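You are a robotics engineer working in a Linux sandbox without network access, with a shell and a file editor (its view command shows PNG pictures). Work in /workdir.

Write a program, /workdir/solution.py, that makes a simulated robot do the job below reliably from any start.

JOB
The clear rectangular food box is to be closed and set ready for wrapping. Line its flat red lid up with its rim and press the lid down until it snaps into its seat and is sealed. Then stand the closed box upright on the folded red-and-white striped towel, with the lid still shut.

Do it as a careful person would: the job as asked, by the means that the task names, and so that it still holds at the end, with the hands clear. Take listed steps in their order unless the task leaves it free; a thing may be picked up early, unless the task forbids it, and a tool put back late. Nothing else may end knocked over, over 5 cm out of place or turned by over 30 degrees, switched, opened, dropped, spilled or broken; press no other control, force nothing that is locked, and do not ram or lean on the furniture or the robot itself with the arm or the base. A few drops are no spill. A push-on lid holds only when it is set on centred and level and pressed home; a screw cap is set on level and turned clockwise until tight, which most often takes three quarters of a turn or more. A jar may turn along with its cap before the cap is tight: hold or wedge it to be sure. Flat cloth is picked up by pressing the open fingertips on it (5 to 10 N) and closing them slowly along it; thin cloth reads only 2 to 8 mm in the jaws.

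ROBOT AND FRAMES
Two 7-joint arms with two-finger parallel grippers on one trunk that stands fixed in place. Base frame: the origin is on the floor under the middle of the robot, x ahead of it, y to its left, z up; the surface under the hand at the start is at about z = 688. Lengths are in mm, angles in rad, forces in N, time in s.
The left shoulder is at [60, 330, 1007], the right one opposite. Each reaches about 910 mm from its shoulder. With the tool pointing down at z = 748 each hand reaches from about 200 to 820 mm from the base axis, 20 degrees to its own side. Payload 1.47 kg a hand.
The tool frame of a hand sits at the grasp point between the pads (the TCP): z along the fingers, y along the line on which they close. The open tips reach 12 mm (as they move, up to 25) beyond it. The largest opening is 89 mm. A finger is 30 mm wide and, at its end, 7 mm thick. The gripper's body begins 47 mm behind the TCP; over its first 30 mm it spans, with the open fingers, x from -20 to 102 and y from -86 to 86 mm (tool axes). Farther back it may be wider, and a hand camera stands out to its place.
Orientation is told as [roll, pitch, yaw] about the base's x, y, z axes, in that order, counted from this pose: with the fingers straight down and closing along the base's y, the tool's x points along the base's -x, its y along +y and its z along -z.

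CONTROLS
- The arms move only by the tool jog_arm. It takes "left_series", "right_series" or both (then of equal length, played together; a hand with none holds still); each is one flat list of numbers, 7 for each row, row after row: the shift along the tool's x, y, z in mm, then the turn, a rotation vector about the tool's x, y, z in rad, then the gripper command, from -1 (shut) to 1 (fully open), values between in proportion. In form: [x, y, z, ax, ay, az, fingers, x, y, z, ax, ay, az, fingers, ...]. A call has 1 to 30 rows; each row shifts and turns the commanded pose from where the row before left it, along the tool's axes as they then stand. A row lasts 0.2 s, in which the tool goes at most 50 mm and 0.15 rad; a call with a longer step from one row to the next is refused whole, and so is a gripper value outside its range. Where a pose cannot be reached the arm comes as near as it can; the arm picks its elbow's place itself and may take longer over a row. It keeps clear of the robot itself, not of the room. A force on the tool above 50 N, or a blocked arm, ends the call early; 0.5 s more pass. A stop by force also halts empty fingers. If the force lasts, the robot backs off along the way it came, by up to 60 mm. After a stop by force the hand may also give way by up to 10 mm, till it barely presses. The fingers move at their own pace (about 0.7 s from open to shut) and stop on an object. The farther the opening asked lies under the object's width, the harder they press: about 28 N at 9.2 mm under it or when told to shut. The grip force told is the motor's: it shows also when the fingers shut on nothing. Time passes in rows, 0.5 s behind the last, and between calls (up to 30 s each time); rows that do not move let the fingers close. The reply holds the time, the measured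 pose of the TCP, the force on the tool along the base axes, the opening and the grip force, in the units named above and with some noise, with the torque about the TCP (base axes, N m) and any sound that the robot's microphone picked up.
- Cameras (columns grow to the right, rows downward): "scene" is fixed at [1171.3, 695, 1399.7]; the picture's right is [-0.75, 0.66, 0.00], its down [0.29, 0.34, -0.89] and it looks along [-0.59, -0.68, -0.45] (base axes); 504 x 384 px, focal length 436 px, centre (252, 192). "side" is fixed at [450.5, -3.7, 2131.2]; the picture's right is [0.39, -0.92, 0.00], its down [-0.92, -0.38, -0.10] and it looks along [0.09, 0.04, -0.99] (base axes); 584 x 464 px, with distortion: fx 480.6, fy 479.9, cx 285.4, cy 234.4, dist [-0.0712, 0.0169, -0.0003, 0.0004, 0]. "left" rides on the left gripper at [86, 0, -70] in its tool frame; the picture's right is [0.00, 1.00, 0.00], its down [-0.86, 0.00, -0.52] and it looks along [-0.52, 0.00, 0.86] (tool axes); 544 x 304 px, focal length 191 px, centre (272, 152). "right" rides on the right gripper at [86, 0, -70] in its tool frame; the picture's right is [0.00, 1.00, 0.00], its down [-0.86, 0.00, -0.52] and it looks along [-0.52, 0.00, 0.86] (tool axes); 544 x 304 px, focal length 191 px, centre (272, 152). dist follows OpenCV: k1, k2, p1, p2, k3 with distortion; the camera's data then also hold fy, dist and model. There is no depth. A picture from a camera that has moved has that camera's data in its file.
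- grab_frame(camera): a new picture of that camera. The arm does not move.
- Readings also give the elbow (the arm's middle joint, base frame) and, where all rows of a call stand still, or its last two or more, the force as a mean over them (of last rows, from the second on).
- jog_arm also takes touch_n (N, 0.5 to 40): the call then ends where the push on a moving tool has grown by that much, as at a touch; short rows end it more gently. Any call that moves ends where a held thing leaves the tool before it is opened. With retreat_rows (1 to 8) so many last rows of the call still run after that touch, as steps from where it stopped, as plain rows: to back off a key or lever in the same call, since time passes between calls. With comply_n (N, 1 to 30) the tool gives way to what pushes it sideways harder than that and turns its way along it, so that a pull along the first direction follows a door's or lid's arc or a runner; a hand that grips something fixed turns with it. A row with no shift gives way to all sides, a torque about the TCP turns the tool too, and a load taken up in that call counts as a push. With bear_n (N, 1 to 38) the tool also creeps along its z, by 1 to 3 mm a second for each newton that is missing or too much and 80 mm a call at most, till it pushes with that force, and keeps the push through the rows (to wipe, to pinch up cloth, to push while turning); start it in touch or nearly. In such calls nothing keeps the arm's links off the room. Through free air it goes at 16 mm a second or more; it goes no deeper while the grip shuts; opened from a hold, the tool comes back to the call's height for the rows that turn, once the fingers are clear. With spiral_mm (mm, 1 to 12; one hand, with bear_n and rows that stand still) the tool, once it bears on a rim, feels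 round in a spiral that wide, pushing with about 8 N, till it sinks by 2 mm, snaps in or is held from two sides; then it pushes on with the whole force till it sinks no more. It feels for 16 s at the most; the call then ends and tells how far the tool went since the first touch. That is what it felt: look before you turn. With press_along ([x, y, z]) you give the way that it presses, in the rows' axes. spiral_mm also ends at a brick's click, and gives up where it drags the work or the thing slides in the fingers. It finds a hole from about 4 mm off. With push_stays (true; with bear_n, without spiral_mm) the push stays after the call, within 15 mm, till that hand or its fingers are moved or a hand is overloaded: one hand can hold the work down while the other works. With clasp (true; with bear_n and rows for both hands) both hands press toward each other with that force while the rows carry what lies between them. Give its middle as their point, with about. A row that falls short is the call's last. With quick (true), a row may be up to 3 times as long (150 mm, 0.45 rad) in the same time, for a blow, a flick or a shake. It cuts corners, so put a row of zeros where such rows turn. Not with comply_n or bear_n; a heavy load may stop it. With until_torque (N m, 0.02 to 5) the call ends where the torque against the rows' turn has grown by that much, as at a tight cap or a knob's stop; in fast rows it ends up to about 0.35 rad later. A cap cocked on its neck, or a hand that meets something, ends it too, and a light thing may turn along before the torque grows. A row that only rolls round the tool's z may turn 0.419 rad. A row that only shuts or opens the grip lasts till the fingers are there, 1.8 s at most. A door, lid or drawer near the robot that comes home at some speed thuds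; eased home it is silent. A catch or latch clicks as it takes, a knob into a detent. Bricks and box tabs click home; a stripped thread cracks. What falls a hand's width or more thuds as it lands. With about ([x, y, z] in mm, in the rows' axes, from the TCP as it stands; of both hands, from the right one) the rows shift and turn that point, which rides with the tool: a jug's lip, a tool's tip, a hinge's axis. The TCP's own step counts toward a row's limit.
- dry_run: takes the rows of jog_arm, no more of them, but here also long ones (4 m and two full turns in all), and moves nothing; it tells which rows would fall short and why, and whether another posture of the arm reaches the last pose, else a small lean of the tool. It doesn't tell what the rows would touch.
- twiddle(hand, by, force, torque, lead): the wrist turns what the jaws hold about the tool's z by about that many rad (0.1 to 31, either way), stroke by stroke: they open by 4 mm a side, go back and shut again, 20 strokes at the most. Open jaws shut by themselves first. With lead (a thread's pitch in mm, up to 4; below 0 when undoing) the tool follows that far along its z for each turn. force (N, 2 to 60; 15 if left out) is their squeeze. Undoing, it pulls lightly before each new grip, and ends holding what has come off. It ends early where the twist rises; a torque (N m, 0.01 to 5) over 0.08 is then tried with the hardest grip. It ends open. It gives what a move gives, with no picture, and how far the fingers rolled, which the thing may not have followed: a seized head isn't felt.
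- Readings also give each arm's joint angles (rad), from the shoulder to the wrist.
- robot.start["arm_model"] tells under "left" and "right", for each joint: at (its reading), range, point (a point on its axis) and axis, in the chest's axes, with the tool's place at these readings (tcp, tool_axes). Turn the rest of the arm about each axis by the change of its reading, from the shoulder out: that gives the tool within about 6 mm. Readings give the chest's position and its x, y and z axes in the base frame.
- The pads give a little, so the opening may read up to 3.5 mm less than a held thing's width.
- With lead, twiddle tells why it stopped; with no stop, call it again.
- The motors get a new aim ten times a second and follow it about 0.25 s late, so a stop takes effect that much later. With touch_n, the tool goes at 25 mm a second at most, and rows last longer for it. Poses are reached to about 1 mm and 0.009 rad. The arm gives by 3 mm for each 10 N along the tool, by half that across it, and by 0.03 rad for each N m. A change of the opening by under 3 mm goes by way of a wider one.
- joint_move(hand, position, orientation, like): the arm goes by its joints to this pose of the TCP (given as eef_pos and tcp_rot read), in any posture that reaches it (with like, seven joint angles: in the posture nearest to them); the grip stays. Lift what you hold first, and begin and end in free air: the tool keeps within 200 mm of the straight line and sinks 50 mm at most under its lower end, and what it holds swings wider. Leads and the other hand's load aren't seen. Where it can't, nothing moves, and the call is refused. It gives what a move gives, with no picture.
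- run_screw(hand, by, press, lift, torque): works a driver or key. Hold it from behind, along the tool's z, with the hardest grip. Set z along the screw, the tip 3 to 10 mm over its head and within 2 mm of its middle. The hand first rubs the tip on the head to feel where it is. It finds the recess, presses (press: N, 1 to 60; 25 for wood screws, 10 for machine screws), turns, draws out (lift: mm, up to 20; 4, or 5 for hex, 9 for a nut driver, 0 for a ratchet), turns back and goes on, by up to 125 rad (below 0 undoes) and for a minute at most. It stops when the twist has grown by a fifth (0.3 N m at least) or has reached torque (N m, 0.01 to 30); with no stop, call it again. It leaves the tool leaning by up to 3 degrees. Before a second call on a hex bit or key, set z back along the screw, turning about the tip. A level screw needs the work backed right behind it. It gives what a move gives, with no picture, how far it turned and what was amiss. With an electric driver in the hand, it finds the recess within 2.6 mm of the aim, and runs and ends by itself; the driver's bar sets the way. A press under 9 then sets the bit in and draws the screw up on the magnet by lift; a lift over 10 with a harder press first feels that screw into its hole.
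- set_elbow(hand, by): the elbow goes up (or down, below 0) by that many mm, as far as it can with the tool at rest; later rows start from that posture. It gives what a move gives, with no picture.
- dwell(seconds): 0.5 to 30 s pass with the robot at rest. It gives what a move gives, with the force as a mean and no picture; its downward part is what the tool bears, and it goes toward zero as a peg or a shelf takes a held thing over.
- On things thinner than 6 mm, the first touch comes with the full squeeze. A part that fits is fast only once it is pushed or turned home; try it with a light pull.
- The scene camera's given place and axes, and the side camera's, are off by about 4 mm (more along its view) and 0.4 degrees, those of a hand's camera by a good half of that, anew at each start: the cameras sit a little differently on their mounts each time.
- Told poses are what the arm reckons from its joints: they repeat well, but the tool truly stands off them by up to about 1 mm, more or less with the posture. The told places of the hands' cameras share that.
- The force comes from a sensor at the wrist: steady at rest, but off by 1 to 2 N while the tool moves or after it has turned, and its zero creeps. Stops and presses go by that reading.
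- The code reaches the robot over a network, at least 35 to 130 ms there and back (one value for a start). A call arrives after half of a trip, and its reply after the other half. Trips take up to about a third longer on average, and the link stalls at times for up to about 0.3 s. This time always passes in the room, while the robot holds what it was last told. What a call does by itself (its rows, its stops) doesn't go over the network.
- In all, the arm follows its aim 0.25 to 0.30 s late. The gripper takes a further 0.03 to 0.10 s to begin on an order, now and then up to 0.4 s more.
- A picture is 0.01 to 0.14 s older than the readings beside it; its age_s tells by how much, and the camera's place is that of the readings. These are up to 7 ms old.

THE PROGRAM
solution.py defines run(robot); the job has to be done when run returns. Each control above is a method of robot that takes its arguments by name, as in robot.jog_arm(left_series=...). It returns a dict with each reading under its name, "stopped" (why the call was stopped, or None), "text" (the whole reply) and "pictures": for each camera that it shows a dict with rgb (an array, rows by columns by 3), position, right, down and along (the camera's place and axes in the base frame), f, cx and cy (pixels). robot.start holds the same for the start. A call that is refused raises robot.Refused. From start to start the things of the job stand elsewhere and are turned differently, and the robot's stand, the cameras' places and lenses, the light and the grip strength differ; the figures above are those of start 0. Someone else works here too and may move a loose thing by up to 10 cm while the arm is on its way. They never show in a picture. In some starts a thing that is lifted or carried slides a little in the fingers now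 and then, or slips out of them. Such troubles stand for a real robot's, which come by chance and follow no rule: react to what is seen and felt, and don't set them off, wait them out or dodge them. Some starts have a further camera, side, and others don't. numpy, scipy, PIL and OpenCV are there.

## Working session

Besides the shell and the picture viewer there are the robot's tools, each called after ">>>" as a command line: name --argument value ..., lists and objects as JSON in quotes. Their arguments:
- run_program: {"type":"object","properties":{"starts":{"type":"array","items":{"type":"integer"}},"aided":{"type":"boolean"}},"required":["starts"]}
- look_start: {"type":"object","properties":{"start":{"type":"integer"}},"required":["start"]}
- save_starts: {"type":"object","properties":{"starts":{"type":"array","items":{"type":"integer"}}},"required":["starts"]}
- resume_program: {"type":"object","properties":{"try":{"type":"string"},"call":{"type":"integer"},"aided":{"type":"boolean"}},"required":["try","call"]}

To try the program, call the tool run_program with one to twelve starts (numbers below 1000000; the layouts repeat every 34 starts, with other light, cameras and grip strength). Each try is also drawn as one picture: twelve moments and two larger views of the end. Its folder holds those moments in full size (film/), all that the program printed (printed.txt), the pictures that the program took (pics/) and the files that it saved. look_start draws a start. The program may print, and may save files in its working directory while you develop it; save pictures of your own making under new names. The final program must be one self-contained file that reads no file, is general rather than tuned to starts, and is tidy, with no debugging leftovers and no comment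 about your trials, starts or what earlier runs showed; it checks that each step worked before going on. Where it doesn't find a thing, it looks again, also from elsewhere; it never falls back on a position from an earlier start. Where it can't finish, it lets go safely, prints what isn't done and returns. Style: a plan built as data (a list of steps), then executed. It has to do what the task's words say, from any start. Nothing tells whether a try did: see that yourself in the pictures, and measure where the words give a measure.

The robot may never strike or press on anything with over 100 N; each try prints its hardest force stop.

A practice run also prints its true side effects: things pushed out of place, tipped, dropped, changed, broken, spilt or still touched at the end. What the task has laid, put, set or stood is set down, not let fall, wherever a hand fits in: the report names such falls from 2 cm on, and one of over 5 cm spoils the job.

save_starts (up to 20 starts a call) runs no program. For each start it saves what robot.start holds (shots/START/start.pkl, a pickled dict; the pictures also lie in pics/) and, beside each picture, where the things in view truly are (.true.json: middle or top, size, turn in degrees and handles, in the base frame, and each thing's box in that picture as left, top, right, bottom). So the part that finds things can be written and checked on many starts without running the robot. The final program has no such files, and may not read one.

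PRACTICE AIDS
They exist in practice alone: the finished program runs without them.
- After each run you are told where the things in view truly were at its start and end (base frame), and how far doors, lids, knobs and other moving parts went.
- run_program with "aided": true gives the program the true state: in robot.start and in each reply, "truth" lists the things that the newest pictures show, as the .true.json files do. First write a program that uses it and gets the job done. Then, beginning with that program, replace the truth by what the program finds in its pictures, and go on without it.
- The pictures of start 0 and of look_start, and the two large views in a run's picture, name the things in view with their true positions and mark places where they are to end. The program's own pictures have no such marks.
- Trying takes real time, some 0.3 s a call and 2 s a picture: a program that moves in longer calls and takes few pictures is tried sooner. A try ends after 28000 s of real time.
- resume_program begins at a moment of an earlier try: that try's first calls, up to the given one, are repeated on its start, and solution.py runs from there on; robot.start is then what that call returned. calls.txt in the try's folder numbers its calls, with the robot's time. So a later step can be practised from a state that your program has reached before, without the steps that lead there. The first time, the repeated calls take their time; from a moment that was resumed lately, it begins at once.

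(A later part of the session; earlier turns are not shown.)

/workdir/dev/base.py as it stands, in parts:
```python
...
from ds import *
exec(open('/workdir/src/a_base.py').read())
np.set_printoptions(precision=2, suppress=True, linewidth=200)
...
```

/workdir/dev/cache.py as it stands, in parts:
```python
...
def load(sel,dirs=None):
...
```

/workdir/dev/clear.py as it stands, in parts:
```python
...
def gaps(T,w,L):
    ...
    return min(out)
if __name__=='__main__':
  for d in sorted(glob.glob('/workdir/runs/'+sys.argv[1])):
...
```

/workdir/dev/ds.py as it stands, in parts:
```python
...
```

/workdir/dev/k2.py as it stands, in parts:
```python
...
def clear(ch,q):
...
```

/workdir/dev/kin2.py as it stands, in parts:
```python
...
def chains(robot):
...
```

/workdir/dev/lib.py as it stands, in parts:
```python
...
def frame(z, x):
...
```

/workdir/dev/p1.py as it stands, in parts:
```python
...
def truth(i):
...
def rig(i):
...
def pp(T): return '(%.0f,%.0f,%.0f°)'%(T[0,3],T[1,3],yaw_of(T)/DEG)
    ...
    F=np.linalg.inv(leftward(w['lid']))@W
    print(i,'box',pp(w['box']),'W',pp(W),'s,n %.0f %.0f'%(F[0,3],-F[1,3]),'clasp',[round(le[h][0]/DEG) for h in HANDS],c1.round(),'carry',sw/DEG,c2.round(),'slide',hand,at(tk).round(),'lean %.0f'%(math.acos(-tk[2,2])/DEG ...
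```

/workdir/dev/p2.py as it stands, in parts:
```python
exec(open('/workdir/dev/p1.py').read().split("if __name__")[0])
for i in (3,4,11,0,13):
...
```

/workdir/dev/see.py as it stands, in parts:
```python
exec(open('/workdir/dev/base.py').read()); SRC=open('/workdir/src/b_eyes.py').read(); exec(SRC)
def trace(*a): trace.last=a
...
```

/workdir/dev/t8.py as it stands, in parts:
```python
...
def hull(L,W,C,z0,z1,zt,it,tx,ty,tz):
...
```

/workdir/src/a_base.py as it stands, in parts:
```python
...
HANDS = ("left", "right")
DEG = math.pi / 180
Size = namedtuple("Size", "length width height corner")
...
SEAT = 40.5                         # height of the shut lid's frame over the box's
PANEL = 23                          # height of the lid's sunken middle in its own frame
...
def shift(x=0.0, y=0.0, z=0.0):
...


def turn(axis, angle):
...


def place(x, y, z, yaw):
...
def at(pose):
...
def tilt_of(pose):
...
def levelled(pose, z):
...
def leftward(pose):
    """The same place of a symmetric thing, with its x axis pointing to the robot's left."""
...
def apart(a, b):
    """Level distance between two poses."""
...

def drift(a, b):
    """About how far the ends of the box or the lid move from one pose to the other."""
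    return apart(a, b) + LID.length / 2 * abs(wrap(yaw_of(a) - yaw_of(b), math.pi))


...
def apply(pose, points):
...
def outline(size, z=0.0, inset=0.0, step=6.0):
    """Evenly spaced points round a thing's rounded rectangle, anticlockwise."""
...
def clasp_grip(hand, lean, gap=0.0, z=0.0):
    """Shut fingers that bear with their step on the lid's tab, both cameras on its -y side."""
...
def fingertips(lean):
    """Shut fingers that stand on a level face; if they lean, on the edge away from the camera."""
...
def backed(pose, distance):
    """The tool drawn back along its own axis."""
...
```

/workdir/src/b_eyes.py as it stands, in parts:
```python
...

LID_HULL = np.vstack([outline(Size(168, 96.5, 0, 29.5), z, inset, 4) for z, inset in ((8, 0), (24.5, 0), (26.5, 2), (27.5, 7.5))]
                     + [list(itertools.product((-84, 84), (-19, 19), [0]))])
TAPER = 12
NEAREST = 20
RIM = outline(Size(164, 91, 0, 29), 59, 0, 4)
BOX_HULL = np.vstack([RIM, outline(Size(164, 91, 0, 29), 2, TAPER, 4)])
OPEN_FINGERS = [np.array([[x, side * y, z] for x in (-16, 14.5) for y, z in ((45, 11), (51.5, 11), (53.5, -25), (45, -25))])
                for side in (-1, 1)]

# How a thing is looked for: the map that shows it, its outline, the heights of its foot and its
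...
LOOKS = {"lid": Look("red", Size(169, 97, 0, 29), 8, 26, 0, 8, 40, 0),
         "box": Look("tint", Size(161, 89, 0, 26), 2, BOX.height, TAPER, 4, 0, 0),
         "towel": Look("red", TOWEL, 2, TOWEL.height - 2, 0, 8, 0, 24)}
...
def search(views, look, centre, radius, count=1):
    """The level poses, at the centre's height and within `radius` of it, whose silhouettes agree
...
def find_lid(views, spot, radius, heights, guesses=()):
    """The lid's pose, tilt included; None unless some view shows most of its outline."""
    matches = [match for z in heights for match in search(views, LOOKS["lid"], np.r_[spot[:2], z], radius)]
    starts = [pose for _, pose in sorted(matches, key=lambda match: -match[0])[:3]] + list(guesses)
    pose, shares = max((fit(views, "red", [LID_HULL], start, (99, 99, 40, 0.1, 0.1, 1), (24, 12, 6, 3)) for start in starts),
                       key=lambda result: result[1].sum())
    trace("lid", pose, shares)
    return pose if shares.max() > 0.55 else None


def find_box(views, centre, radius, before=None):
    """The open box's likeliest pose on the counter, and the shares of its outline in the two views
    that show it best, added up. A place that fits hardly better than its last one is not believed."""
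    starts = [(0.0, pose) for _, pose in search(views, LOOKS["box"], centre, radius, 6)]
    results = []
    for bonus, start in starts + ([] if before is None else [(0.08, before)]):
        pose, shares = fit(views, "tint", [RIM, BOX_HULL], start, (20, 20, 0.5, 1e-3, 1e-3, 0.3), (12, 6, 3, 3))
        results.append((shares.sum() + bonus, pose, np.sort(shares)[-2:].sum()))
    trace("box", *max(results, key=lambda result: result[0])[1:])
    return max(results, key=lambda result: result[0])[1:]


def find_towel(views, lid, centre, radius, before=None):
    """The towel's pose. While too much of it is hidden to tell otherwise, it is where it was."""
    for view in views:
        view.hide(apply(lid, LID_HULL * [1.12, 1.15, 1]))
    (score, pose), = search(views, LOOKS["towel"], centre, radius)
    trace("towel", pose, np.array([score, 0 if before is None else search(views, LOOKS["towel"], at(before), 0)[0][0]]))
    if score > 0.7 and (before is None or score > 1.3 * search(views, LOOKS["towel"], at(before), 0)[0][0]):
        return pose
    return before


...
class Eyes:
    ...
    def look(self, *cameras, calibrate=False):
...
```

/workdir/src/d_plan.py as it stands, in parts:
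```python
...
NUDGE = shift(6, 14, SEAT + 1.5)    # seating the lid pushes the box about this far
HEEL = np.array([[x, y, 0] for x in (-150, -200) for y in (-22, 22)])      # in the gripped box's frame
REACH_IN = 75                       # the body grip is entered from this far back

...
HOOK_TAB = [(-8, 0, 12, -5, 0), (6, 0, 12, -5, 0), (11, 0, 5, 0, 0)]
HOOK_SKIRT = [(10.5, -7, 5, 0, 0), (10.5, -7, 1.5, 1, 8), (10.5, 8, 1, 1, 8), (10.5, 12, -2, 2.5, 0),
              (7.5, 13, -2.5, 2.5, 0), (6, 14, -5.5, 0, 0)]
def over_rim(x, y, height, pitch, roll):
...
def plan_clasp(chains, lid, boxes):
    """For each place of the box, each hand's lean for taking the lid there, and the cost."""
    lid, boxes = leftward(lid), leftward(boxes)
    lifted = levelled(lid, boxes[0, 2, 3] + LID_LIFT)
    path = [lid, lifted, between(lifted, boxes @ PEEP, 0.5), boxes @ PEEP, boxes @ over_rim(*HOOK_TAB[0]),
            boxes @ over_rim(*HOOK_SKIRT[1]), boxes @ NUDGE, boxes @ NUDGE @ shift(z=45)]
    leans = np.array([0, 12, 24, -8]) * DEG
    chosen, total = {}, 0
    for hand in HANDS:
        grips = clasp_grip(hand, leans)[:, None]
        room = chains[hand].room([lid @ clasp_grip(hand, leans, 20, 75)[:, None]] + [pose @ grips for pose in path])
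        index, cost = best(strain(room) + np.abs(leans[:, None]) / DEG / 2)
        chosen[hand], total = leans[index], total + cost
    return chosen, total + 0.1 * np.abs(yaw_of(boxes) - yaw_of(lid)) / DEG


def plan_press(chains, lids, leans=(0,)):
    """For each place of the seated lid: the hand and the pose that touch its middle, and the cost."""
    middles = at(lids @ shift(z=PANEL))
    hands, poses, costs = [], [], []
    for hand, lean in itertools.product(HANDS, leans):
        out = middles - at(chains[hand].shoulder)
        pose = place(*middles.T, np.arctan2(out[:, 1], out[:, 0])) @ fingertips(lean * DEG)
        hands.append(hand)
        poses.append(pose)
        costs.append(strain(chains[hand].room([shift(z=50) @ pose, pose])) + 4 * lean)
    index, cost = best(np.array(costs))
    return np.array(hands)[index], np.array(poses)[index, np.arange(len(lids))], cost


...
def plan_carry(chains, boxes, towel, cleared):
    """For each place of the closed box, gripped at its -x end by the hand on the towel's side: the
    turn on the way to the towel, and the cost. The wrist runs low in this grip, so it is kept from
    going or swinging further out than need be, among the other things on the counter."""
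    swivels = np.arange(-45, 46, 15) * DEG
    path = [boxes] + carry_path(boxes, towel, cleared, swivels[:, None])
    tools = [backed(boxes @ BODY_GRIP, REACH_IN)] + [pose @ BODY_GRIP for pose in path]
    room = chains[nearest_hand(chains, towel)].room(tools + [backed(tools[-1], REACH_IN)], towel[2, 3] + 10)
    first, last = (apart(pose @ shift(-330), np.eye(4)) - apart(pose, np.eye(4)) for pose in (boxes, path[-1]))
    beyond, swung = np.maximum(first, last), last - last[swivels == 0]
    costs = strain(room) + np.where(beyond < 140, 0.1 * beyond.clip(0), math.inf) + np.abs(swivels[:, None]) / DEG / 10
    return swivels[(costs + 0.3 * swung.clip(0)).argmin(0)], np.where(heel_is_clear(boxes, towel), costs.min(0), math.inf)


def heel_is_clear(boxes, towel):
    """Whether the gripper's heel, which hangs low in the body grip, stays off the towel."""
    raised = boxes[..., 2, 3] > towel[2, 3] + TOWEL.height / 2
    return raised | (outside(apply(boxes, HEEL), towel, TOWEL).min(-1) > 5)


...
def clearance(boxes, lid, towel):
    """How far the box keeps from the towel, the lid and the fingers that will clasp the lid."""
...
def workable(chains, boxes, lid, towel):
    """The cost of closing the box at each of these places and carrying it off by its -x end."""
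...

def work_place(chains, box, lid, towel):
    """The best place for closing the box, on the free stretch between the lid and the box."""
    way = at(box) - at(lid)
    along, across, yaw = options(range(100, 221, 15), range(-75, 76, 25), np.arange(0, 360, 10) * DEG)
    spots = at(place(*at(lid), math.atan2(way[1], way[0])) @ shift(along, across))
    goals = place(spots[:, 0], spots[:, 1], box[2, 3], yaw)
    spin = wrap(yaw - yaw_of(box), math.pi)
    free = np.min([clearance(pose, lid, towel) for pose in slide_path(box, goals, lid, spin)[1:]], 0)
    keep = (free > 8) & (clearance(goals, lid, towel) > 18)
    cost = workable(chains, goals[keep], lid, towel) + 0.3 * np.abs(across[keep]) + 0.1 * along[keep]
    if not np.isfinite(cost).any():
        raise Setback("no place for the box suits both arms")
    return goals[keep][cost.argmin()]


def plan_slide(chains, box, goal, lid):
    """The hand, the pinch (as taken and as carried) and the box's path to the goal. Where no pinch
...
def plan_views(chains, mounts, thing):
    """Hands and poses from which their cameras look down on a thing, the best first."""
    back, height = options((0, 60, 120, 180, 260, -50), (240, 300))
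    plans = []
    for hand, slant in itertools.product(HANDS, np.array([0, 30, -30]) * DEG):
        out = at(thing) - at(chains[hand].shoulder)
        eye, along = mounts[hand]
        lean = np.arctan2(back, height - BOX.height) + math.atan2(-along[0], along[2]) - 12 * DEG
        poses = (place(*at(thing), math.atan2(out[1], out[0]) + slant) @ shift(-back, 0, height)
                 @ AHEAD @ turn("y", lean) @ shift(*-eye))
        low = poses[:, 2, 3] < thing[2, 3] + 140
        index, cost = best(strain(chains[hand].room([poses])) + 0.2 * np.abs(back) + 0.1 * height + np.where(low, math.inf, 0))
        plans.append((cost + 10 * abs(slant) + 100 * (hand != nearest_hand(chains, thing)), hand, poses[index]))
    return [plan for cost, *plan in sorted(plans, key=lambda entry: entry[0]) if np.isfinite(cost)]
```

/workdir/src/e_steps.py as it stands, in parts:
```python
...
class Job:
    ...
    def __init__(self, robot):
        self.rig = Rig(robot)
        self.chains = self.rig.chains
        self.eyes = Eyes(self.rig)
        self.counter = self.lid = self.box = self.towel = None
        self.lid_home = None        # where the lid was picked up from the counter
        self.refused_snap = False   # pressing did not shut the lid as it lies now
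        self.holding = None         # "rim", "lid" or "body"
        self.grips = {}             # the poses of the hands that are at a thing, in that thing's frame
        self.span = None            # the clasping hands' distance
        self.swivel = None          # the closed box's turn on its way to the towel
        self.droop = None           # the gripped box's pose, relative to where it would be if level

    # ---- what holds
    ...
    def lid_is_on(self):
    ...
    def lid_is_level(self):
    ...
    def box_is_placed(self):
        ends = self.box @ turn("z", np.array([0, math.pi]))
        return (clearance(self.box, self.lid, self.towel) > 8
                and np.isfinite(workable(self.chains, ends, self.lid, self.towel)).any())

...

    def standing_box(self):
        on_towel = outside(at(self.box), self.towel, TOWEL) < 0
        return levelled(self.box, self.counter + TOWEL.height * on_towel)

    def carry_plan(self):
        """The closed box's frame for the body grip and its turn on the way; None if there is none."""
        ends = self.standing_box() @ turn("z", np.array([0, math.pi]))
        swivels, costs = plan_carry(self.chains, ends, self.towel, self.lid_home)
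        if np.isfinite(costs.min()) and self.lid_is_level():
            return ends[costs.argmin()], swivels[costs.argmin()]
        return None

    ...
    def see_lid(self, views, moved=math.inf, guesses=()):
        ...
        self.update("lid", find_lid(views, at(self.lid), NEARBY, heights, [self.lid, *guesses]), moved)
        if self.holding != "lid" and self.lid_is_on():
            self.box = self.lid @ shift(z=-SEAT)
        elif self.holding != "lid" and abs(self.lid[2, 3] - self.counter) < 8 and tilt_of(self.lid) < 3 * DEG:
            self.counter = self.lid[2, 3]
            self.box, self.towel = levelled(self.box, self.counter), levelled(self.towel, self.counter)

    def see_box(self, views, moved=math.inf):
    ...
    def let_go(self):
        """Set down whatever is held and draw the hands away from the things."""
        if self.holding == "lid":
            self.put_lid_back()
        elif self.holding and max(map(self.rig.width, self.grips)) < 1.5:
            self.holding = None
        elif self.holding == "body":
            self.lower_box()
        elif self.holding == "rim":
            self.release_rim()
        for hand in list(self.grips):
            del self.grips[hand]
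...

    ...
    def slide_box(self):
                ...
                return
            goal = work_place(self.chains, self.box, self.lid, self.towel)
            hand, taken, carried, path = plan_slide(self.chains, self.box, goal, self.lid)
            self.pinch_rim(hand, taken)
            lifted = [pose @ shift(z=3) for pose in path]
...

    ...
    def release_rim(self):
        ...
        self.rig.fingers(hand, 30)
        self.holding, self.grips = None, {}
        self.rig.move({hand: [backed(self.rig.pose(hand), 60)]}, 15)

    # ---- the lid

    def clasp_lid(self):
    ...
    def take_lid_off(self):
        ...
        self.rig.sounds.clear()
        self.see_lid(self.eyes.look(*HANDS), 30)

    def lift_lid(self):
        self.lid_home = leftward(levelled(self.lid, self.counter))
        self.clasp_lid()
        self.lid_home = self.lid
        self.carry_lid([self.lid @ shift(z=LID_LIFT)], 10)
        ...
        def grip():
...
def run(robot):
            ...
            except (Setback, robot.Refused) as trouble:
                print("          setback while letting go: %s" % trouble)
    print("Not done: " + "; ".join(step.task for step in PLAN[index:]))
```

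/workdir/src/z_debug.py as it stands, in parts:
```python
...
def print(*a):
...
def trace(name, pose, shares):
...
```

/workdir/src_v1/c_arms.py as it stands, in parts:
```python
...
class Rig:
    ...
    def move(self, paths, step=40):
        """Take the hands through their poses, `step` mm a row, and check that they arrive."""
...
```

```bash
cd /workdir; cat > dev/p5.py <<'E'
import sys
exec(open('/workdir/dev/clear.py').read().split("if __name__")[0])
exec(open('/workdir/dev/p1.py').read().split("if __name__")[0])
src=open('/workdir/src/d_plan.py').read()
rng=np.random.default_rng(0)
for name,leans in (('now','[0, 12, 24, -8]'),('no-8','[0, 12, 24]')):
    exec(src.replace('[0, 12, 24, -8]',leans))
    print(name); rng=np.random.default_rng(0)
    for i in range(20):
        g=rig(i); w,th=truth(i); ch=g.chains; L=leftward(w['lid'])
        W=work_place(ch,w['box'],w['lid'],w['towel'])
        a=rng.uniform(0,6.28,60); r=rng.uniform(40,100,60)
        B=np.concatenate([W[None], shift(r*np.cos(a),r*np.sin(a),0)@W])
        ok=(clearance(B,w['lid'],w['towel'])>8)&(np.isfinite(workable(ch,B,w['lid'],w['towel']))|np.isfinite(workable(ch,B@turn('z',math.pi),w['lid'],w['towel'])))
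        le,c=plan_clasp(ch,w['lid'],B)
        gs=[]
        for k in np.nonzero(ok)[0]:
            gs.append(min(gaps(leftward(B[k])@over_rim(*p)@clasp_grip(h,le[h][k]),0,L) for h in HANDS for p in HOOK_TAB+HOOK_SKIRT))
        F=np.linalg.inv(L)@W
        print(i,pp(W),'s,n %.0f %.0f'%(F[0,3],-F[1,3]),[round(le[h][0]/DEG) for h in HANDS],c[0].round(),'gap %.0f'%gs[0],'moved ok',ok.sum()-1,np.sort(gs)[:4].round())
E
time python dev/p5.py
```

```text
now
0 (636,-127,-80°) s,n 10 160 [0, 0] 11.0 gap 87 moved ok 29 [68. 69. 75. 78.]
1 (630,-136,-80°) s,n -1 162 [0, 0] 10.0 gap 89 moved ok 28 [69. 70. 72. 76.]
2 (618,-144,-80°) s,n -15 159 [0, 0] 9.0 gap 98 moved ok 35 [69. 72. 74. 77.]
3 (448,349,90°) s,n -1 118 [-8, 12] 28.0 gap 39 moved ok 24 [10. 19. 19. 23.]
4 (442,275,90°) s,n -25 112 [-8, 0] 30.0 gap 62 moved ok 25 [1. 1. 1. 1.]
5 (619,-146,-80°) s,n -15 161 [0, 0] 9.0 gap 97 moved ok 23 [75. 86. 90. 97.]
6 (637,-126,-80°) s,n 11 160 [0, 0] 11.0 gap 86 moved ok 31 [66. 71. 77. 79.]
7 (628,-135,-80°) s,n -1 160 [0, 0] 9.0 gap 91 moved ok 29 [77. 83. 84. 85.]
8 (640,-190,-80°) s,n -32 157 [12, 0] 13.0 gap 129 moved ok 28 [106. 108. 115. 117.]
9 (617,-145,-80°) s,n -16 159 [0, 0] 9.0 gap 99 moved ok 28 [73. 77. 81. 83.]
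10 (601,-162,-80°) s,n 10 160 [0, -8] 29.0 gap 86 moved ok 32 [49. 55. 62. 63.]
11 (459,312,80°) s,n 12 129 [-8, 0] 31.0 gap 37 moved ok 31 [1. 1. 2. 4.]
12 (651,-166,-90°) s,n -7 147 [24, 0] 17.0 gap 126 moved ok 21 [84. 89. 90. 90.]
13 (585,-178,-80°) s,n -13 159 [0, -8] 29.0 gap 97 moved ok 26 [70. 75. 76. 83.]
14 (649,-110,-90°) s,n 31 157 [12, 0] 14.0 gap 80 moved ok 17 [58. 66. 72. 78.]
15 (650,-109,-90°) s,n 32 157 [12, 0] 14.0 gap 80 moved ok 14 [59. 70. 70. 72.]
16 (616,-146,-80°) s,n -18 159 [0, 0] 9.0 gap 100 moved ok 33 [67. 70. 72. 77.]
17 (634,-129,-80°) s,n 7 160 [0, 0] 10.0 gap 88 moved ok 19 [73. 73. 77. 80.]
18 (658,-158,-90°) s,n 3 147 [24, 0] 17.0 gap 121 moved ok 17 [ 81. 100. 101. 102.]
19 (657,-128,-90°) s,n -26 175 [12, 0] 10.0 gap 94 moved ok 22 [77. 84. 92. 92.]
no-8
0 (636,-127,-80°) s,n 10 160 [0, 0] 11.0 gap 87 moved ok 29 [68. 69. 75. 78.]
1 (630,-136,-80°) s,n -1 162 [0, 0] 10.0 gap 89 moved ok 28 [69. 70. 72. 76.]
2 (618,-144,-80°) s,n -15 159 [0, 0] 9.0 gap 98 moved ok 35 [69. 72. 74. 77.]
3 (448,349,90°) s,n -1 118 [0, 12] 40.0 gap 40 moved ok 24 [17. 24. 24. 28.]
4 (442,275,90°) s,n -25 112 [0, 0] 42.0 gap 64 moved ok 25 [16. 16. 16. 16.]
5 (619,-146,-80°) s,n -15 161 [0, 0] 9.0 gap 97 moved ok 23 [75. 86. 90. 97.]
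6 (637,-126,-80°) s,n 11 160 [0, 0] 11.0 gap 86 moved ok 31 [66. 71. 77. 79.]
7 (628,-135,-80°) s,n -1 160 [0, 0] 9.0 gap 91 moved ok 29 [77. 83. 84. 85.]
8 (640,-190,-80°) s,n -32 157 [12, 0] 13.0 gap 129 moved ok 28 [106. 108. 115. 117.]
9 (617,-145,-80°) s,n -16 159 [0, 0] 9.0 gap 99 moved ok 28 [73. 77. 81. 83.]
10 (601,-162,-80°) s,n 10 160 [0, 0] 32.0 gap 86 moved ok 32 [49. 55. 62. 63.]
11 (459,312,80°) s,n 12 129 [0, 0] 43.0 gap 43 moved ok 31 [3. 6. 7. 8.]
12 (651,-166,-90°) s,n -7 147 [24, 0] 17.0 gap 126 moved ok 21 [84. 89. 90. 90.]
13 (585,-178,-80°) s,n -13 159 [0, 0] 32.0 gap 97 moved ok 26 [70. 75. 76. 83.]
14 (649,-110,-90°) s,n 31 157 [12, 0] 14.0 gap 80 moved ok 17 [58. 66. 72. 78.]
15 (650,-109,-90°) s,n 32 157 [12, 0] 14.0 gap 80 moved ok 14 [59. 70. 70. 72.]
16 (616,-146,-80°) s,n -18 159 [0, 0] 9.0 gap 100 moved ok 33 [67. 70. 72. 77.]
17 (634,-129,-80°) s,n 7 160 [0, 0] 10.0 gap 88 moved ok 19 [73. 73. 77. 80.]
18 (658,-158,-90°) s,n 3 147 [24, 0] 17.0 gap 121 moved ok 17 [ 81. 100. 101. 102.]
19 (657,-128,-90°) s,n -26 175 [12, 0] 10.0 gap 94 moved ok 22 [77. 84. 92. 92.]
real	2m11.571s
user	2m9.041s
sys	0m1.730s
```

```bash
cd /workdir; sed -i 's/np.array(\[0, 12, 24, -8\]) \* DEG/np.array([0, 12, 24]) * DEG/' src/d_plan.py; cat > dev/p6.py <<'E'
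import sys
exec(open('/workdir/dev/clear.py').read().split("if __name__")[0])
exec(open('/workdir/dev/p1.py').read().split("if __name__")[0])
rng=np.random.default_rng(0)
for i in (3,4,11):
        g=rig(i); w,th=truth(i); ch=g.chains; L=leftward(w['lid'])
        W=work_place(ch,w['box'],w['lid'],w['towel'])
        a=rng.uniform(0,6.28,80); r=rng.uniform(55,100,80)
        B=np.concatenate([W[None], shift(r*np.cos(a),r*np.sin(a),0)@W])
        ok=(clearance(B,w['lid'],w['towel'])>8)&(np.isfinite(workable(ch,B,w['lid'],w['towel']))|np.isfinite(workable(ch,B@turn('z',math.pi),w['lid'],w['towel'])))
        le,c=plan_clasp(ch,w['lid'],B)
        out=[]
        for k in np.nonzero(ok)[0]:
            g1=min(gaps(leftward(B[k])@over_rim(*p)@clasp_grip(h,le[h][k],gap),0,L) for h in HANDS for p in HOOK_TAB+HOOK_SKIRT for gap in (0,))
            F=np.linalg.inv(L)@B[k]
            try:
                W2=work_place(ch,B[k],w['lid'],w['towel']); hand,tk,cr,path=plan_slide(ch,B[k],W2,w['lid']); g2=min(gaps(B[k]@tk,40,L),gaps(backed(B[k]@tk,60),40,L))
            except Setback: g2=-99
            if g1<30: out.append((round(g1),round(g2),round(F[0,3]),round(-F[1,3]),round(math.hypot(*F[:2,3]))))
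        print(i,sorted(out))
E
time python dev/p6.py
```

```text
3 [(17, 116, 30, 170, 173), (22, 122, 22, 186, 187), (22, 130, 13, 193, 193), (27, 144, -2, 193, 193), (27, 153, -13, 214, 214)]
4 [(16, 97, 53, 160, 168), (16, 97, 57, 149, 160), (16, 98, 57, 146, 157), (16, 98, 58, 143, 154), (16, 99, 58, 141, 152), (16, 102, 45, 170, 176), (16, 109, 47, 138, 146), (16, 112, 39, 149, 154), (16, 112, 40, 144, 150), (16, 113, 33, 169, 172), (16, 119, 44, 114, 122), (22, 123, 21, 186, 187), (22, 129, 14, 193, 193), (22, 131, 12, 191, 191), (24, 124, 20, 180, 181), (28, 130, 14, 175, 176), (28, 138, 4, 183, 183)]
11 [(-5, 83, 79, 177, 194), (6, 106, 46, 200, 206), (6, 106, 47, 200, 206), (6, 116, 36, 222, 225), (7, 104, 49, 192, 198), (11, 91, 71, 160, 175), (11, 105, 50, 178, 185), (12, 83, 83, 157, 178), (13, 115, 40, 177, 181), (13, 129, 22, 222, 223), (14, 126, 24, 209, 211), (16, 77, 97, 139, 169), (16, 78, 94, 144, 172), (16, 78, 98, 136, 167), (16, 80, 97, 131, 163), (16, 82, 97, 126, 159), (16, 98, 65, 149, 163), (16, 132, 18, 208, 209), (16, 142, 7, 212, 213), (20, 147, 1, 195, 195), (29, 158, -10, 190, 190)]
real	5m11.252s
user	5m5.001s
sys	0m6.241s
```

```bash
cd /workdir; n=$(grep -n "^153 t=" runs/035_start49/log.txt | cut -d: -f1); sed -n "$n,\$p" runs/035_start49/log.txt | grep -v "truth \[\]\|grab \|look \|##    " | cut -c1-200 | head -44; cat > dev/t17.py <<'E'
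exec(open('/workdir/dev/base.py').read())
import pickle
for r in sorted(glob.glob('/workdir/runs/03[045]_*')):
    notes=open(r+'/notes.txt').read()
    prev=None; out=[]
    for f in sorted(glob.glob(r+'/see*.pkl')):
        d=pickle.load(open(f,'rb')); b=d['job']['box']; t=d['truth']['box']
        if b is None or t is None: continue
        ws=[w for _,w in d['hands'].values()]
        if prev is not None and any(abs(w-40)<2 for w in prev) and any(w>88 for w in ws) and len(d['pics'])==1: out.append(round(float(np.linalg.norm(at(b)[:2]-t['centre'][:2]))))
        prev=ws
    print(os.path.basename(r),out,end='; ')
E
python dev/t17.py
```

```text
153 t=242.6 jog_arm take_box>park>travel>move {'left_series': 12}
      left  p [389.7, 329.8, 1237.1] r [-0.2, 50.1, 179.9] F [-0.6, 0.4, 0.7] T [-0.06, 0.02, -0.05] w 88.7 g 0 q [0.16, -1.06, -0.07, 2.44, -0.18, 0.9, 0.14]
      truth [('food b', [673.0, 60.0, 940.0], -72.0, 0)]
158 t=246.5 joint_move take_box>swing {'hand': 'left'}
      left  p [634.3, 180.8, 1091.5] r [0.6, 66.9, 108.5] F [0.2, -0.1, 0.2] T [0.03, 0.01, -0.02] w 88.7 g 0 q [-0.04, 0.16, -0.04, 1.86, 1.29, 1.21, -1.91]
      truth [('food b', [673.0, 60.0, 940.0], -72.0, 0), ('lid', [673.0, 60.0, 969.0], -72.0, 0)]
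160 t=252.6 jog_arm take_box>feel {'left_series': 26, 'touch_n': 6}
      left  p [634.4, 180.3, 961.5] r [0.1, 67.0, 108.0] F [0.1, 0.0, 0.1] T [0.01, 0.02, -0.01] w 88.7 g 0 q [-0.05, 0.33, -0.02, 1.96, 1.41, 1.14, -2.2]
      truth [('food b', [673.0, 60.0, 940.0], -72.0, 0), ('lid', [673.0, 60.0, 969.0], -72.0, 0)]
162 t=253.9 jog_arm take_box>move {'left_series': 2}
      left  p [637.8, 168.0, 957.2] r [0.2, 67.0, 108.0] F [-0.2, 0.1, -0.2] T [-0.03, -0.02, 0.02] w 88.7 g 0 q [-0.04, 0.35, -0.0, 1.95, 1.43, 1.11, -2.21]
      truth [('food b', [673.0, 60.0, 940.0], -72.0, 0), ('lid', [673.0, 60.0, 969.0], -72.0, 0)]
163 t=257.2 jog_arm take_box>feel {'left_series': 13, 'touch_n': 3}
      left  p [655.5, 113.5, 932.5] r [-0.1, 66.9, 107.8] F [0.1, 0.2, 0.1] T [0.01, 0.01, -0.02] w 88.7 g 0 q [0.04, 0.44, 0.05, 1.88, 1.5, 1.0, -2.23]
      truth [('food b', [673.0, 60.0, 940.0], -72.0, 0), ('lid', [673.0, 60.0, 969.0], -72.0, 0)]
165 t=259.2 jog_arm take_box>fingers {'left_series': 2}
      left  p [655.7, 113.8, 933.6] r [-0.6, 66.9, 107.4] F [0.0, 0.0, 0.6] T [0.07, -0.03, -0.02] w 78.5 g 27 q [0.03, 0.44, 0.05, 1.88, 1.5, 1.0, -2.23]
      truth [('food b', [673.0, 59.0, 941.0], -72.0, 0), ('lid', [673.0, 60.0, 970.0], -72.0, 0)]
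##  259.2 s  stand the box on the towel
167 t=260.7 jog_arm stand_box>move {'left_series': 2}
      left  p [655.4, 114.2, 965.0] r [-0.9, 67.1, 107.2] F [0.2, 0.2, -1.3] T [0.01, 0.01, -0.04] w 78.5 g 28 q [0.04, 0.38, 0.05, 1.88, 1.47, 1.01, -2.16]
      truth [('food b', [673.0, 60.0, 972.0], -72.0, 0), ('lid', [673.0, 60.0, 1001.0], -72.0, 0)]
173 t=263.2 jog_arm stand_box>move {'left_series': 4}
      left  p [562.5, 67.3, 964.7] r [-1.1, 67.1, 107.1] F [0.4, 0.2, -1.3] T [0.01, 0.02, -0.06] w 78.5 g 28 q [0.1, 0.14, 0.12, 2.21, 1.62, 0.91, -2.27]
      truth [('food b', [580.0, 13.0, 972.0], -72.0, 0), ('lid', [580.0, 13.0, 1001.0], -72.0, 0)]
179 t=266.0 jog_arm stand_box>move {'left_series': 5}
      left  p [659.8, 158.7, 965.4] r [-1.3, 66.9, 114.1] F [0.0, -0.1, -1.1] T [0.05, 0.02, -0.01] w 77.9 g 28 q [-0.0, 0.33, 0.03, 1.96, 1.53, 0.96, -2.19]
      truth [('food b', [684.0, 107.0, 972.0], -65.0, 2), ('lid', [684.0, 106.0, 1001.0], -65.0, 2)]
185 t=268.7 jog_arm stand_box>move {'left_series': 5}
      left  p [757.6, 248.6, 968.3] r [-0.6, 67.0, 122.4] F [0.1, 0.6, -0.9] T [0.04, 0.05, -0.02] w 77.9 g 27 q [-0.09, 0.57, -0.04, 1.6, 1.48, 0.99, -2.05]
      truth [('food b', [788.0, 200.0, 975.0], -57.0, 2), ('lid', [789.0, 199.0, 1004.0], -57.0, 2)]
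191 t=273.2 jog_arm stand_box>lower_box>feel {'left_series': 22, 'touch_n': 8}
      left  p [757.6, 248.7, 948.3] r [-0.3, 67.4, 122.7] F [0.3, -0.1, 1.1] T [0.04, 0.05, 0.02] w 77.9 g 27 q [-0.1, 0.6, -0.03, 1.61, 1.5, 0.99, -2.09]
      truth [('food b', [788.0, 200.0, 957.0], -57.0, 0), ('lid', [788.0, 200.0, 986.0], -57.0, 0)]
      | stopped in row 15 (left hand): the force on the tool changed by as much as was asked; the commanded pose now lies on the row's line, as far along as the tool got
192 t=274.5 jog_arm stand_box>lower_box>fingers {'left_series': 2}
      left  p [756.9, 247.9, 948.9] r [-1.5, 67.2, 121.6] F [-0.2, 0.0, 0.0] T [-0.01, 0.0, 0.01] w 88.7 g 0 q [-0.09, 0.59, -0.03, 1.62, 1.5, 0.98, -2.1]
      truth [('food b', [788.0, 200.0, 957.0], -57.0, 0), ('lid', [788.0, 200.0, 986.0], -57.0, 0)]
193 t=276.5 jog_arm stand_box>lower_box>move {'left_series': 7}
      left  p [729.8, 290.4, 950.9] r [-1.6, 67.2, 121.6] F [0.1, -0.3, 0.1] T [0.02, 0.02, 0.0] w 88.7 g 0 q [-0.16, 0.53, -0.05, 1.71, 1.48, 1.06, -2.14]
      truth [('food b', [788.0, 200.0, 957.0], -57.0, 0), ('lid', [788.0, 200.0, 986.0], -57.0, 0)]
194 t=277.8 jog_arm stand_box>lower_box>move {'left_series': 3}
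      left  p [725.7, 295.7, 992.8] r [-1.4, 67.2, 121.7] F [0.2, 0.0, -0.1] T [0.0, 0.01, -0.03] w 88.7 g 0 q [-0.17, 0.46, -0.06, 1.71, 1.43, 1.08, -2.06]
      truth [('food b', [788.0, 200.0, 957.0], -57.0, 0), ('lid', [788.0, 200.0, 986.0], -57.0, 0)]
030_start35 [2, 4]; 030_start36 [1, 3]; 030_start37 [1, 3]; 030_start38 [1, 2]; 030_start39 [1, 2]; 030_start40 [0, 3]; 030_start41 [75, 2, 2]; 030_start42 [1, 3]; 030_start43 [0, 2]; 030_start44 [1, 3]; 030_start45 [2, 2]; 030_start46 [1, 2]; 034_start0 [0, 3]; 034_start13 [86, 2, 4]; 034_start14 [1, 2]; 034_start5 [0, 2]; 035_start113 [1, 1]; 035_start47 [0, 2]; 035_start48 [1, 3]; 035_start49 [1, 2]; 035_start50 [2, 2]; 035_start51 [98, 0, 3]; 035_start52 [1, 4]; 035_start53 [1, 3]; 035_start68 [1, 1]; 035_start71 [1, 1, 1, 2]; 035_start72 [2, 2]; 035_start79 [1, 2]; 
```

```bash
cd /workdir; python - <<'E'
def sub(path, old, new, n=1):
    s=open(path).read(); assert s.count(old)==n, (path, old, s.count(old)); open(path,'w').write(s.replace(old,new))
P='src/d_plan.py'; S='src/e_steps.py'
sub(P, '''HEEL = np.array([[x, y, 0] for x in (-150, -200) for y in (-22, 22)])      # in the gripped box's frame
''', '''# The fingertips and the gripper's heel hang low in the body grip; here in the gripped box's frame.
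LOW_PARTS = np.array([[x, side * y, 0] for x, y in ((-45, 52), (-75, 52), (-150, 22), (-200, 22)) for side in (-1, 1)])
''')
sub(P, '''def heel_is_clear(boxes, towel):
    """Whether the gripper's heel, which hangs low in the body grip, stays off the towel."""''', '''def grip_is_clear(boxes, towel):
    """Whether the hand stays off the towel in the body grip."""''')
sub(P, 'apply(boxes, HEEL)', 'apply(boxes, LOW_PARTS)')
sub(P, 'heel_is_clear(', 'grip_is_clear(', 2)
sub(P, '''def work_place(chains, box, lid, towel):
    """The best place for closing the box, on the free stretch between the lid and the box."""
    way = at(box) - at(lid)
''', '''def work_place(chains, box, lid, towel, free_place):
    """The best place for closing the box, on the stretch from the lid toward a place known to be free."""
    way = at(free_place) - at(lid)
''')
sub(S, '''        self.lid_home = None ''', '''        self.site = None            # where the box is to be closed
        self.lid_home = None ''')
sub(S, '''        return (clearance(self.box, self.lid, self.towel) > 8
''', '''        return (self.site is not None and apart(self.box, self.site) < 25
                and clearance(self.box, self.lid, self.towel) > 8
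''')
sub(S, '''            goal = work_place(self.chains, self.box, self.lid, self.towel)
            hand, taken, carried, path = plan_slide(self.chains, self.box, goal, self.lid)
''', '''            self.site = work_place(self.chains, self.box, self.lid, self.towel, self.box if self.site is None else self.site)
            hand, taken, carried, path = plan_slide(self.chains, self.box, self.site, self.lid)
''')
sub(S, '''    def standing_box(self):''', '''    def box_has_strayed(self):
        """Whether it stands out beyond its site, where the low wrist could meet other things."""
        route = place(*at(self.lid_home), bearing(self.lid_home, self.towel))
        box, site = np.abs(apply(np.linalg.inv(route), np.array([at(self.box), at(self.site)]))[:, 1])
        return box > site + 25

    def standing_box(self):''')
sub(S, '''        if np.isfinite(costs.min()) and self.lid_is_level():''', '''        if np.isfinite(costs.min()) and self.lid_is_level() and not self.box_has_strayed():''')
sub('src/a_base.py', '''def drift(a, b):''', '''def bearing(a, b):
    """The level direction from one pose to another."""
    way = at(b) - at(a)
    return np.arctan2(way[..., 1], way[..., 0])


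def drift(a, b):''')
sub(P, '''    way = at(free_place) - at(lid)
''', '')
sub(P, 'math.atan2(way[1], way[0])) @ shift(along, across))', 'bearing(lid, free_place)) @ shift(along, across))')
sub(P, '''    middles = at(lids @ shift(z=PANEL))
''', '''    middles = lids @ shift(z=PANEL)
''')
sub(P, '''        out = middles - at(chains[hand].shoulder)
        pose = place(*middles.T, np.arctan2(out[:, 1], out[:, 0])) @ fingertips(lean * DEG)
''', '''        pose = place(*at(middles).T, bearing(chains[hand].shoulder, middles)) @ fingertips(lean * DEG)
''')
sub(P, '''        out = at(thing) - at(chains[hand].shoulder)
''', '')
sub(P, 'math.atan2(out[1], out[0]) + slant)', 'bearing(chains[hand].shoulder, thing) + slant)')
E
sed -i "s/work_place(ch,w\['box'\],w\['lid'\],w\['towel'\])/work_place(ch,w['box'],w['lid'],w['towel'],w['box'])/" dev/p1.py; src/mk.sh b_eyes.py z_debug.py; python dev/p1.py
```

```text
0 box (733,-213,54°) W (636,-127,-80°) s,n 10 160 clasp [0, 0] [11.] carry [15.] [2.] slide right [ 0. 40. 60.] lean 6 7 t 1.9 2.1
1 box (739,-186,-30°) W (630,-136,-80°) s,n -1 162 clasp [0, 0] [10.] carry [15.] [1.] slide right [-40. -40.  60.] lean 6 7 t 2.2 2.5
2 box (726,-274,162°) W (618,-144,-80°) s,n -15 159 clasp [0, 0] [9.] carry [15.] [1.] slide right [40. 40. 60.] lean 6 7 t 2.9 3.4
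3 box (610,409,49°) W (448,349,90°) s,n -1 118 clasp [0, 12] [40.] carry [15.] [3.] slide left [ -0. -40.  60.] lean 6 7 t 1.8 2.1
4 box (548,251,28°) W (442,275,90°) s,n -25 112 clasp [0, 0] [42.] carry [15.] [3.] slide left [ -0. -40.  60.] lean 6 7 t 2.6 2.9
5 box (770,-245,14°) W (619,-146,-80°) s,n -15 161 clasp [0, 0] [9.] carry [15.] [1.] slide right [ 0. 40. 60.] lean 13 7 t 1.4 1.7
6 box (812,-278,50°) W (637,-126,-80°) s,n 11 160 clasp [0, 0] [11.] carry [15.] [2.] slide right [-40.  40.  60.] lean 13 7 t 1.9 2.3
7 box (767,-276,-55°) W (628,-135,-80°) s,n -1 160 clasp [0, 0] [9.] carry [15.] [1.] slide right [-40. -40.  60.] lean 6 7 t 2.3 2.5
8 box (711,-297,-113°) W (640,-190,-80°) s,n -32 157 clasp [12, 0] [13.] carry [15.] [1.] slide right [ -0. -40.  60.] lean 6 7 t 2.0 2.5
9 box (718,-268,21°) W (617,-145,-80°) s,n -16 159 clasp [0, 0] [9.] carry [15.] [1.] slide right [-40.  40.  60.] lean 6 7 t 2.5 2.9
10 box (709,-256,-17°) W (601,-162,-80°) s,n 10 160 clasp [0, 0] [32.] carry [15.] [3.] slide right [ -0. -40.  60.] lean 6 7 t 2.4 2.7
11 box (607,325,145°) W (459,312,80°) s,n 12 129 clasp [0, 0] [43.] carry [15.] [4.] slide left [ -0. -40.  60.] lean 6 7 t 2.4 2.6
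12 box (773,-230,-40°) W (651,-166,-90°) s,n -7 147 clasp [24, 0] [17.] carry [45.] [4.] slide right [ -0. -40.  60.] lean 13 7 t 1.5 1.7
13 box (624,-224,0°) W (585,-178,-80°) s,n -13 159 clasp [0, 0] [32.] carry [15.] [1.] slide right [ 0. 40. 60.] lean 6 7 t 2.9 3.4
14 box (768,-191,-69°) W (649,-110,-90°) s,n 31 157 clasp [12, 0] [14.] carry [30.] [6.] slide right [ -0. -40.  60.] lean 13 7 t 1.7 2.1
15 box (750,-175,-134°) W (650,-109,-90°) s,n 32 157 clasp [12, 0] [14.] carry [30.] [6.] slide right [ 40. -40.  60.] lean 6 7 t 1.7 1.9
16 box (750,-313,77°) W (616,-146,-80°) s,n -18 159 clasp [0, 0] [9.] carry [15.] [1.] slide right [ 0. 40. 60.] lean 6 7 t 2.4 2.8
17 box (786,-269,-174°) W (634,-129,-80°) s,n 7 160 clasp [0, 0] [10.] carry [15.] [2.] slide right [40. 40. 60.] lean 13 7 t 3.0 3.5
18 box (881,-277,-120°) W (658,-158,-90°) s,n 3 147 clasp [24, 0] [17.] carry [30.] [3.] slide right [ 40. -40.  60.] lean 34 7 t 2.0 2.4
19 box (773,-210,151°) W (657,-128,-90°) s,n -26 175 clasp [12, 0] [10.] carry [30.] [5.] slide right [ 0. 40. 60.] lean 13 7 t 2.0 2.4
```

```bash
cd /workdir; cp -r src src_v2; python - <<'E'
def sub(path, old, new, n=1):
    s=open(path).read(); assert s.count(old)==n, (path, old, s.count(old)); open(path,'w').write(s.replace(old,new))
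A='src/a_base.py'; B='src/b_eyes.py'; C='src/c_arms.py'; P='src/d_plan.py'; S='src/e_steps.py'
# ---- behaviour
sub(S, '''        if self.holding != "lid" and self.lid_is_on():
            self.box = self.lid @ shift(z=-SEAT)
        elif self.holding != "lid" and abs(self.lid[2, 3] - self.counter) < 8 and tilt_of(self.lid) < 3 * DEG:
            self.counter = self.lid[2, 3]
            self.box, self.towel = levelled(self.box, self.counter), levelled(self.towel, self.counter)
''', '''        if self.holding == "lid":
            return
        if self.lid_home is None or (abs(self.lid[2, 3] - self.counter) < 8 and tilt_of(self.lid) < 3 * DEG):
            self.counter = self.lid[2, 3]
            self.box, self.towel = levelled(self.box, self.counter), levelled(self.towel, self.counter)
        elif self.lid_is_on():
            self.box = self.lid @ shift(z=-SEAT)
''')
sub(S, '''        self.refused_snap = False
        self.rig.sounds.clear()
        self.see_lid(self.eyes.look(*HANDS), 30)

    def lift_lid(self):
''', '''        self.see_lid(self.eyes.look(*HANDS), 30)

    def lift_lid(self):
        self.refused_snap = False
        self.rig.sounds.clear()
''')
sub(S, '''        self.holding, self.grips = None, {}
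        box = self.rig.pose(hand) @ np.linalg.inv(grip)
        self.lid = box @ shift(z=SEAT)
        self.rig.move({hand: [box @ shift(-50, 0, 2) @ grip]}, 8)
''', '''        self.holding = None
        box = self.rig.pose(hand) @ np.linalg.inv(grip)
        self.lid = box @ shift(z=SEAT)
        self.rig.move({hand: [box @ shift(-50, 0, 2) @ grip]}, 8)
        self.grips = {}
''')
sub(S, '''                print("          setback while letting go: %s" % trouble)
''', '''                print("          setback while letting go: %s" % trouble)
        if job.holding:
            break
''')
# ---- traces out
sub(B, '''    trace("lid", pose, shares)\n''', '')
sub(B, '''    trace("box", *max(results, key=lambda result: result[0])[1:])\n''', '')
sub(B, '''    trace("towel", pose, np.array([score, 0 if before is None else search(views, LOOKS["towel"], at(before), 0)[0][0]]))\n''', '')
sub(B, '''LID_HULL = np.vstack([outline(Size(168, 96.5, 0, 29.5), z, inset, 4) for z, inset in ((8, 0), (24.5, 0), (26.5, 2), (27.5, 7.5))]
                     + [list(itertools.product((-84, 84), (-19, 19), [0]))])
TAPER = 12
NEAREST = 20
RIM = outline(Size(164, 91, 0, 29), 59, 0, 4)
BOX_HULL = np.vstack([RIM, outline(Size(164, 91, 0, 29), 2, TAPER, 4)])
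OPEN_FINGERS = [np.array([[x, side * y, z] for x in (-16, 14.5) for y, z in ((45, 11), (51.5, 11), (53.5, -25), (45, -25))])
                for side in (-1, 1)]
''', '''NEAREST = 20                        # what is nearer to a camera is left out
TAPER = 12                          # how far the box's foot is set in from its rim

# The shapes that are fitted to the pictures, each as points on its convex hull.
LID_PROFILE = ((8, 0), (24.5, 0), (26.5, 2), (27.5, 7.5))           # height, inset
LID_TABS = list(itertools.product((-84, 84), (-19, 19), [0]))
LID_HULL = np.vstack([outline(Size(168, 96.5, 0, 29.5), z, inset, 4) for z, inset in LID_PROFILE] + [LID_TABS])
RIM = outline(Size(164, 91, 0, 29), 59, 0, 4)
BOX_HULL = np.vstack([RIM, outline(Size(164, 91, 0, 29), 2, TAPER, 4)])
FINGER_PROFILE = ((45, 11), (51.5, 11), (53.5, -25), (45, -25))     # y and z in the tool's frame
OPEN_FINGERS = [np.array([[x, side * y, z] for x in (-16, 14.5) for y, z in FINGER_PROFILE]) for side in (-1, 1)]
''')
E
cat >> src/z_debug.py <<'E'

_fl, _fb, _ft = find_lid, find_box, find_towel
def find_lid(*a):
    p = _fl(*a)
    if p is not None: trace('lid', p, np.zeros(0))
    return p
def find_box(*a):
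    p, q = _fb(*a); trace('box', p, q); return p, q
def find_towel(*a):
    p = _ft(*a)
    if p is not None: trace('towel', p, np.zeros(0))
    return p
E
src/mk.sh b_eyes.py; awk 'length>120{print FILENAME":"FNR": "length": "$0}' src/[a-e]_[a-z]*.py | grep -v b_aided
```

```text
src/b_eyes.py:44: 121:         strong = (r - g) / (0.8 * cv2.dilate(r - g, np.ones((5, 5))).clip(5))       # less where red bleeds into the dark
src/b_eyes.py:146: 121:         field = slopes(views, look, centre + np.stack(np.broadcast_arrays(ticks, ticks[:, None], height), -1), near_side)
src/b_eyes.py:157: 123:     poses = place(centre[0] + ticks[x + margin], centre[1] + ticks[y + margin], centre[2], yaws[scores[:, y, x].argmax(0)])
src/b_eyes.py:165: 125:     pose, shares = max((fit(views, "red", [LID_HULL], start, (99, 99, 40, 0.1, 0.1, 1), (24, 12, 6, 3)) for start in starts),
src/d_plan.py:94: 122:     return swivels[(costs + 0.3 * swung.clip(0)).argmin(0)], np.where(grip_is_clear(boxes, towel), costs.min(0), math.inf)
src/d_plan.py:199: 127:         index, cost = best(strain(chains[hand].room([poses])) + 0.2 * np.abs(back) + 0.1 * height + np.where(low, math.inf, 0))
src/e_steps.py:150: 121:         return self.chains[hand].shoulder @ turn("z", azimuth * DEG) @ shift(330, 0, 230) @ AHEAD @ turn("y", lean * DEG)
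src/e_steps.py:196: 125:             self.site = work_place(self.chains, self.box, self.lid, self.towel, self.box if self.site is None else self.site)
src/e_steps.py:253: 123:         self.lid = between(*(self.rig.pose(hand) @ np.linalg.inv(clasp_grip(hand, leans[hand][0])) for hand in HANDS), 0.5)
src/e_steps.py:280: 121:         out = {hand: (at(pose) - middle) * [1, 1, 0] / np.linalg.norm(at(pose) - middle) for hand, pose in poses.items()}
src/e_steps.py:425: 126:         self.lid, *tipped = tool @ turn("y", np.array([0, -10, -20]) * DEG) @ np.linalg.inv(grip) @ self.droop @ shift(z=SEAT)
```

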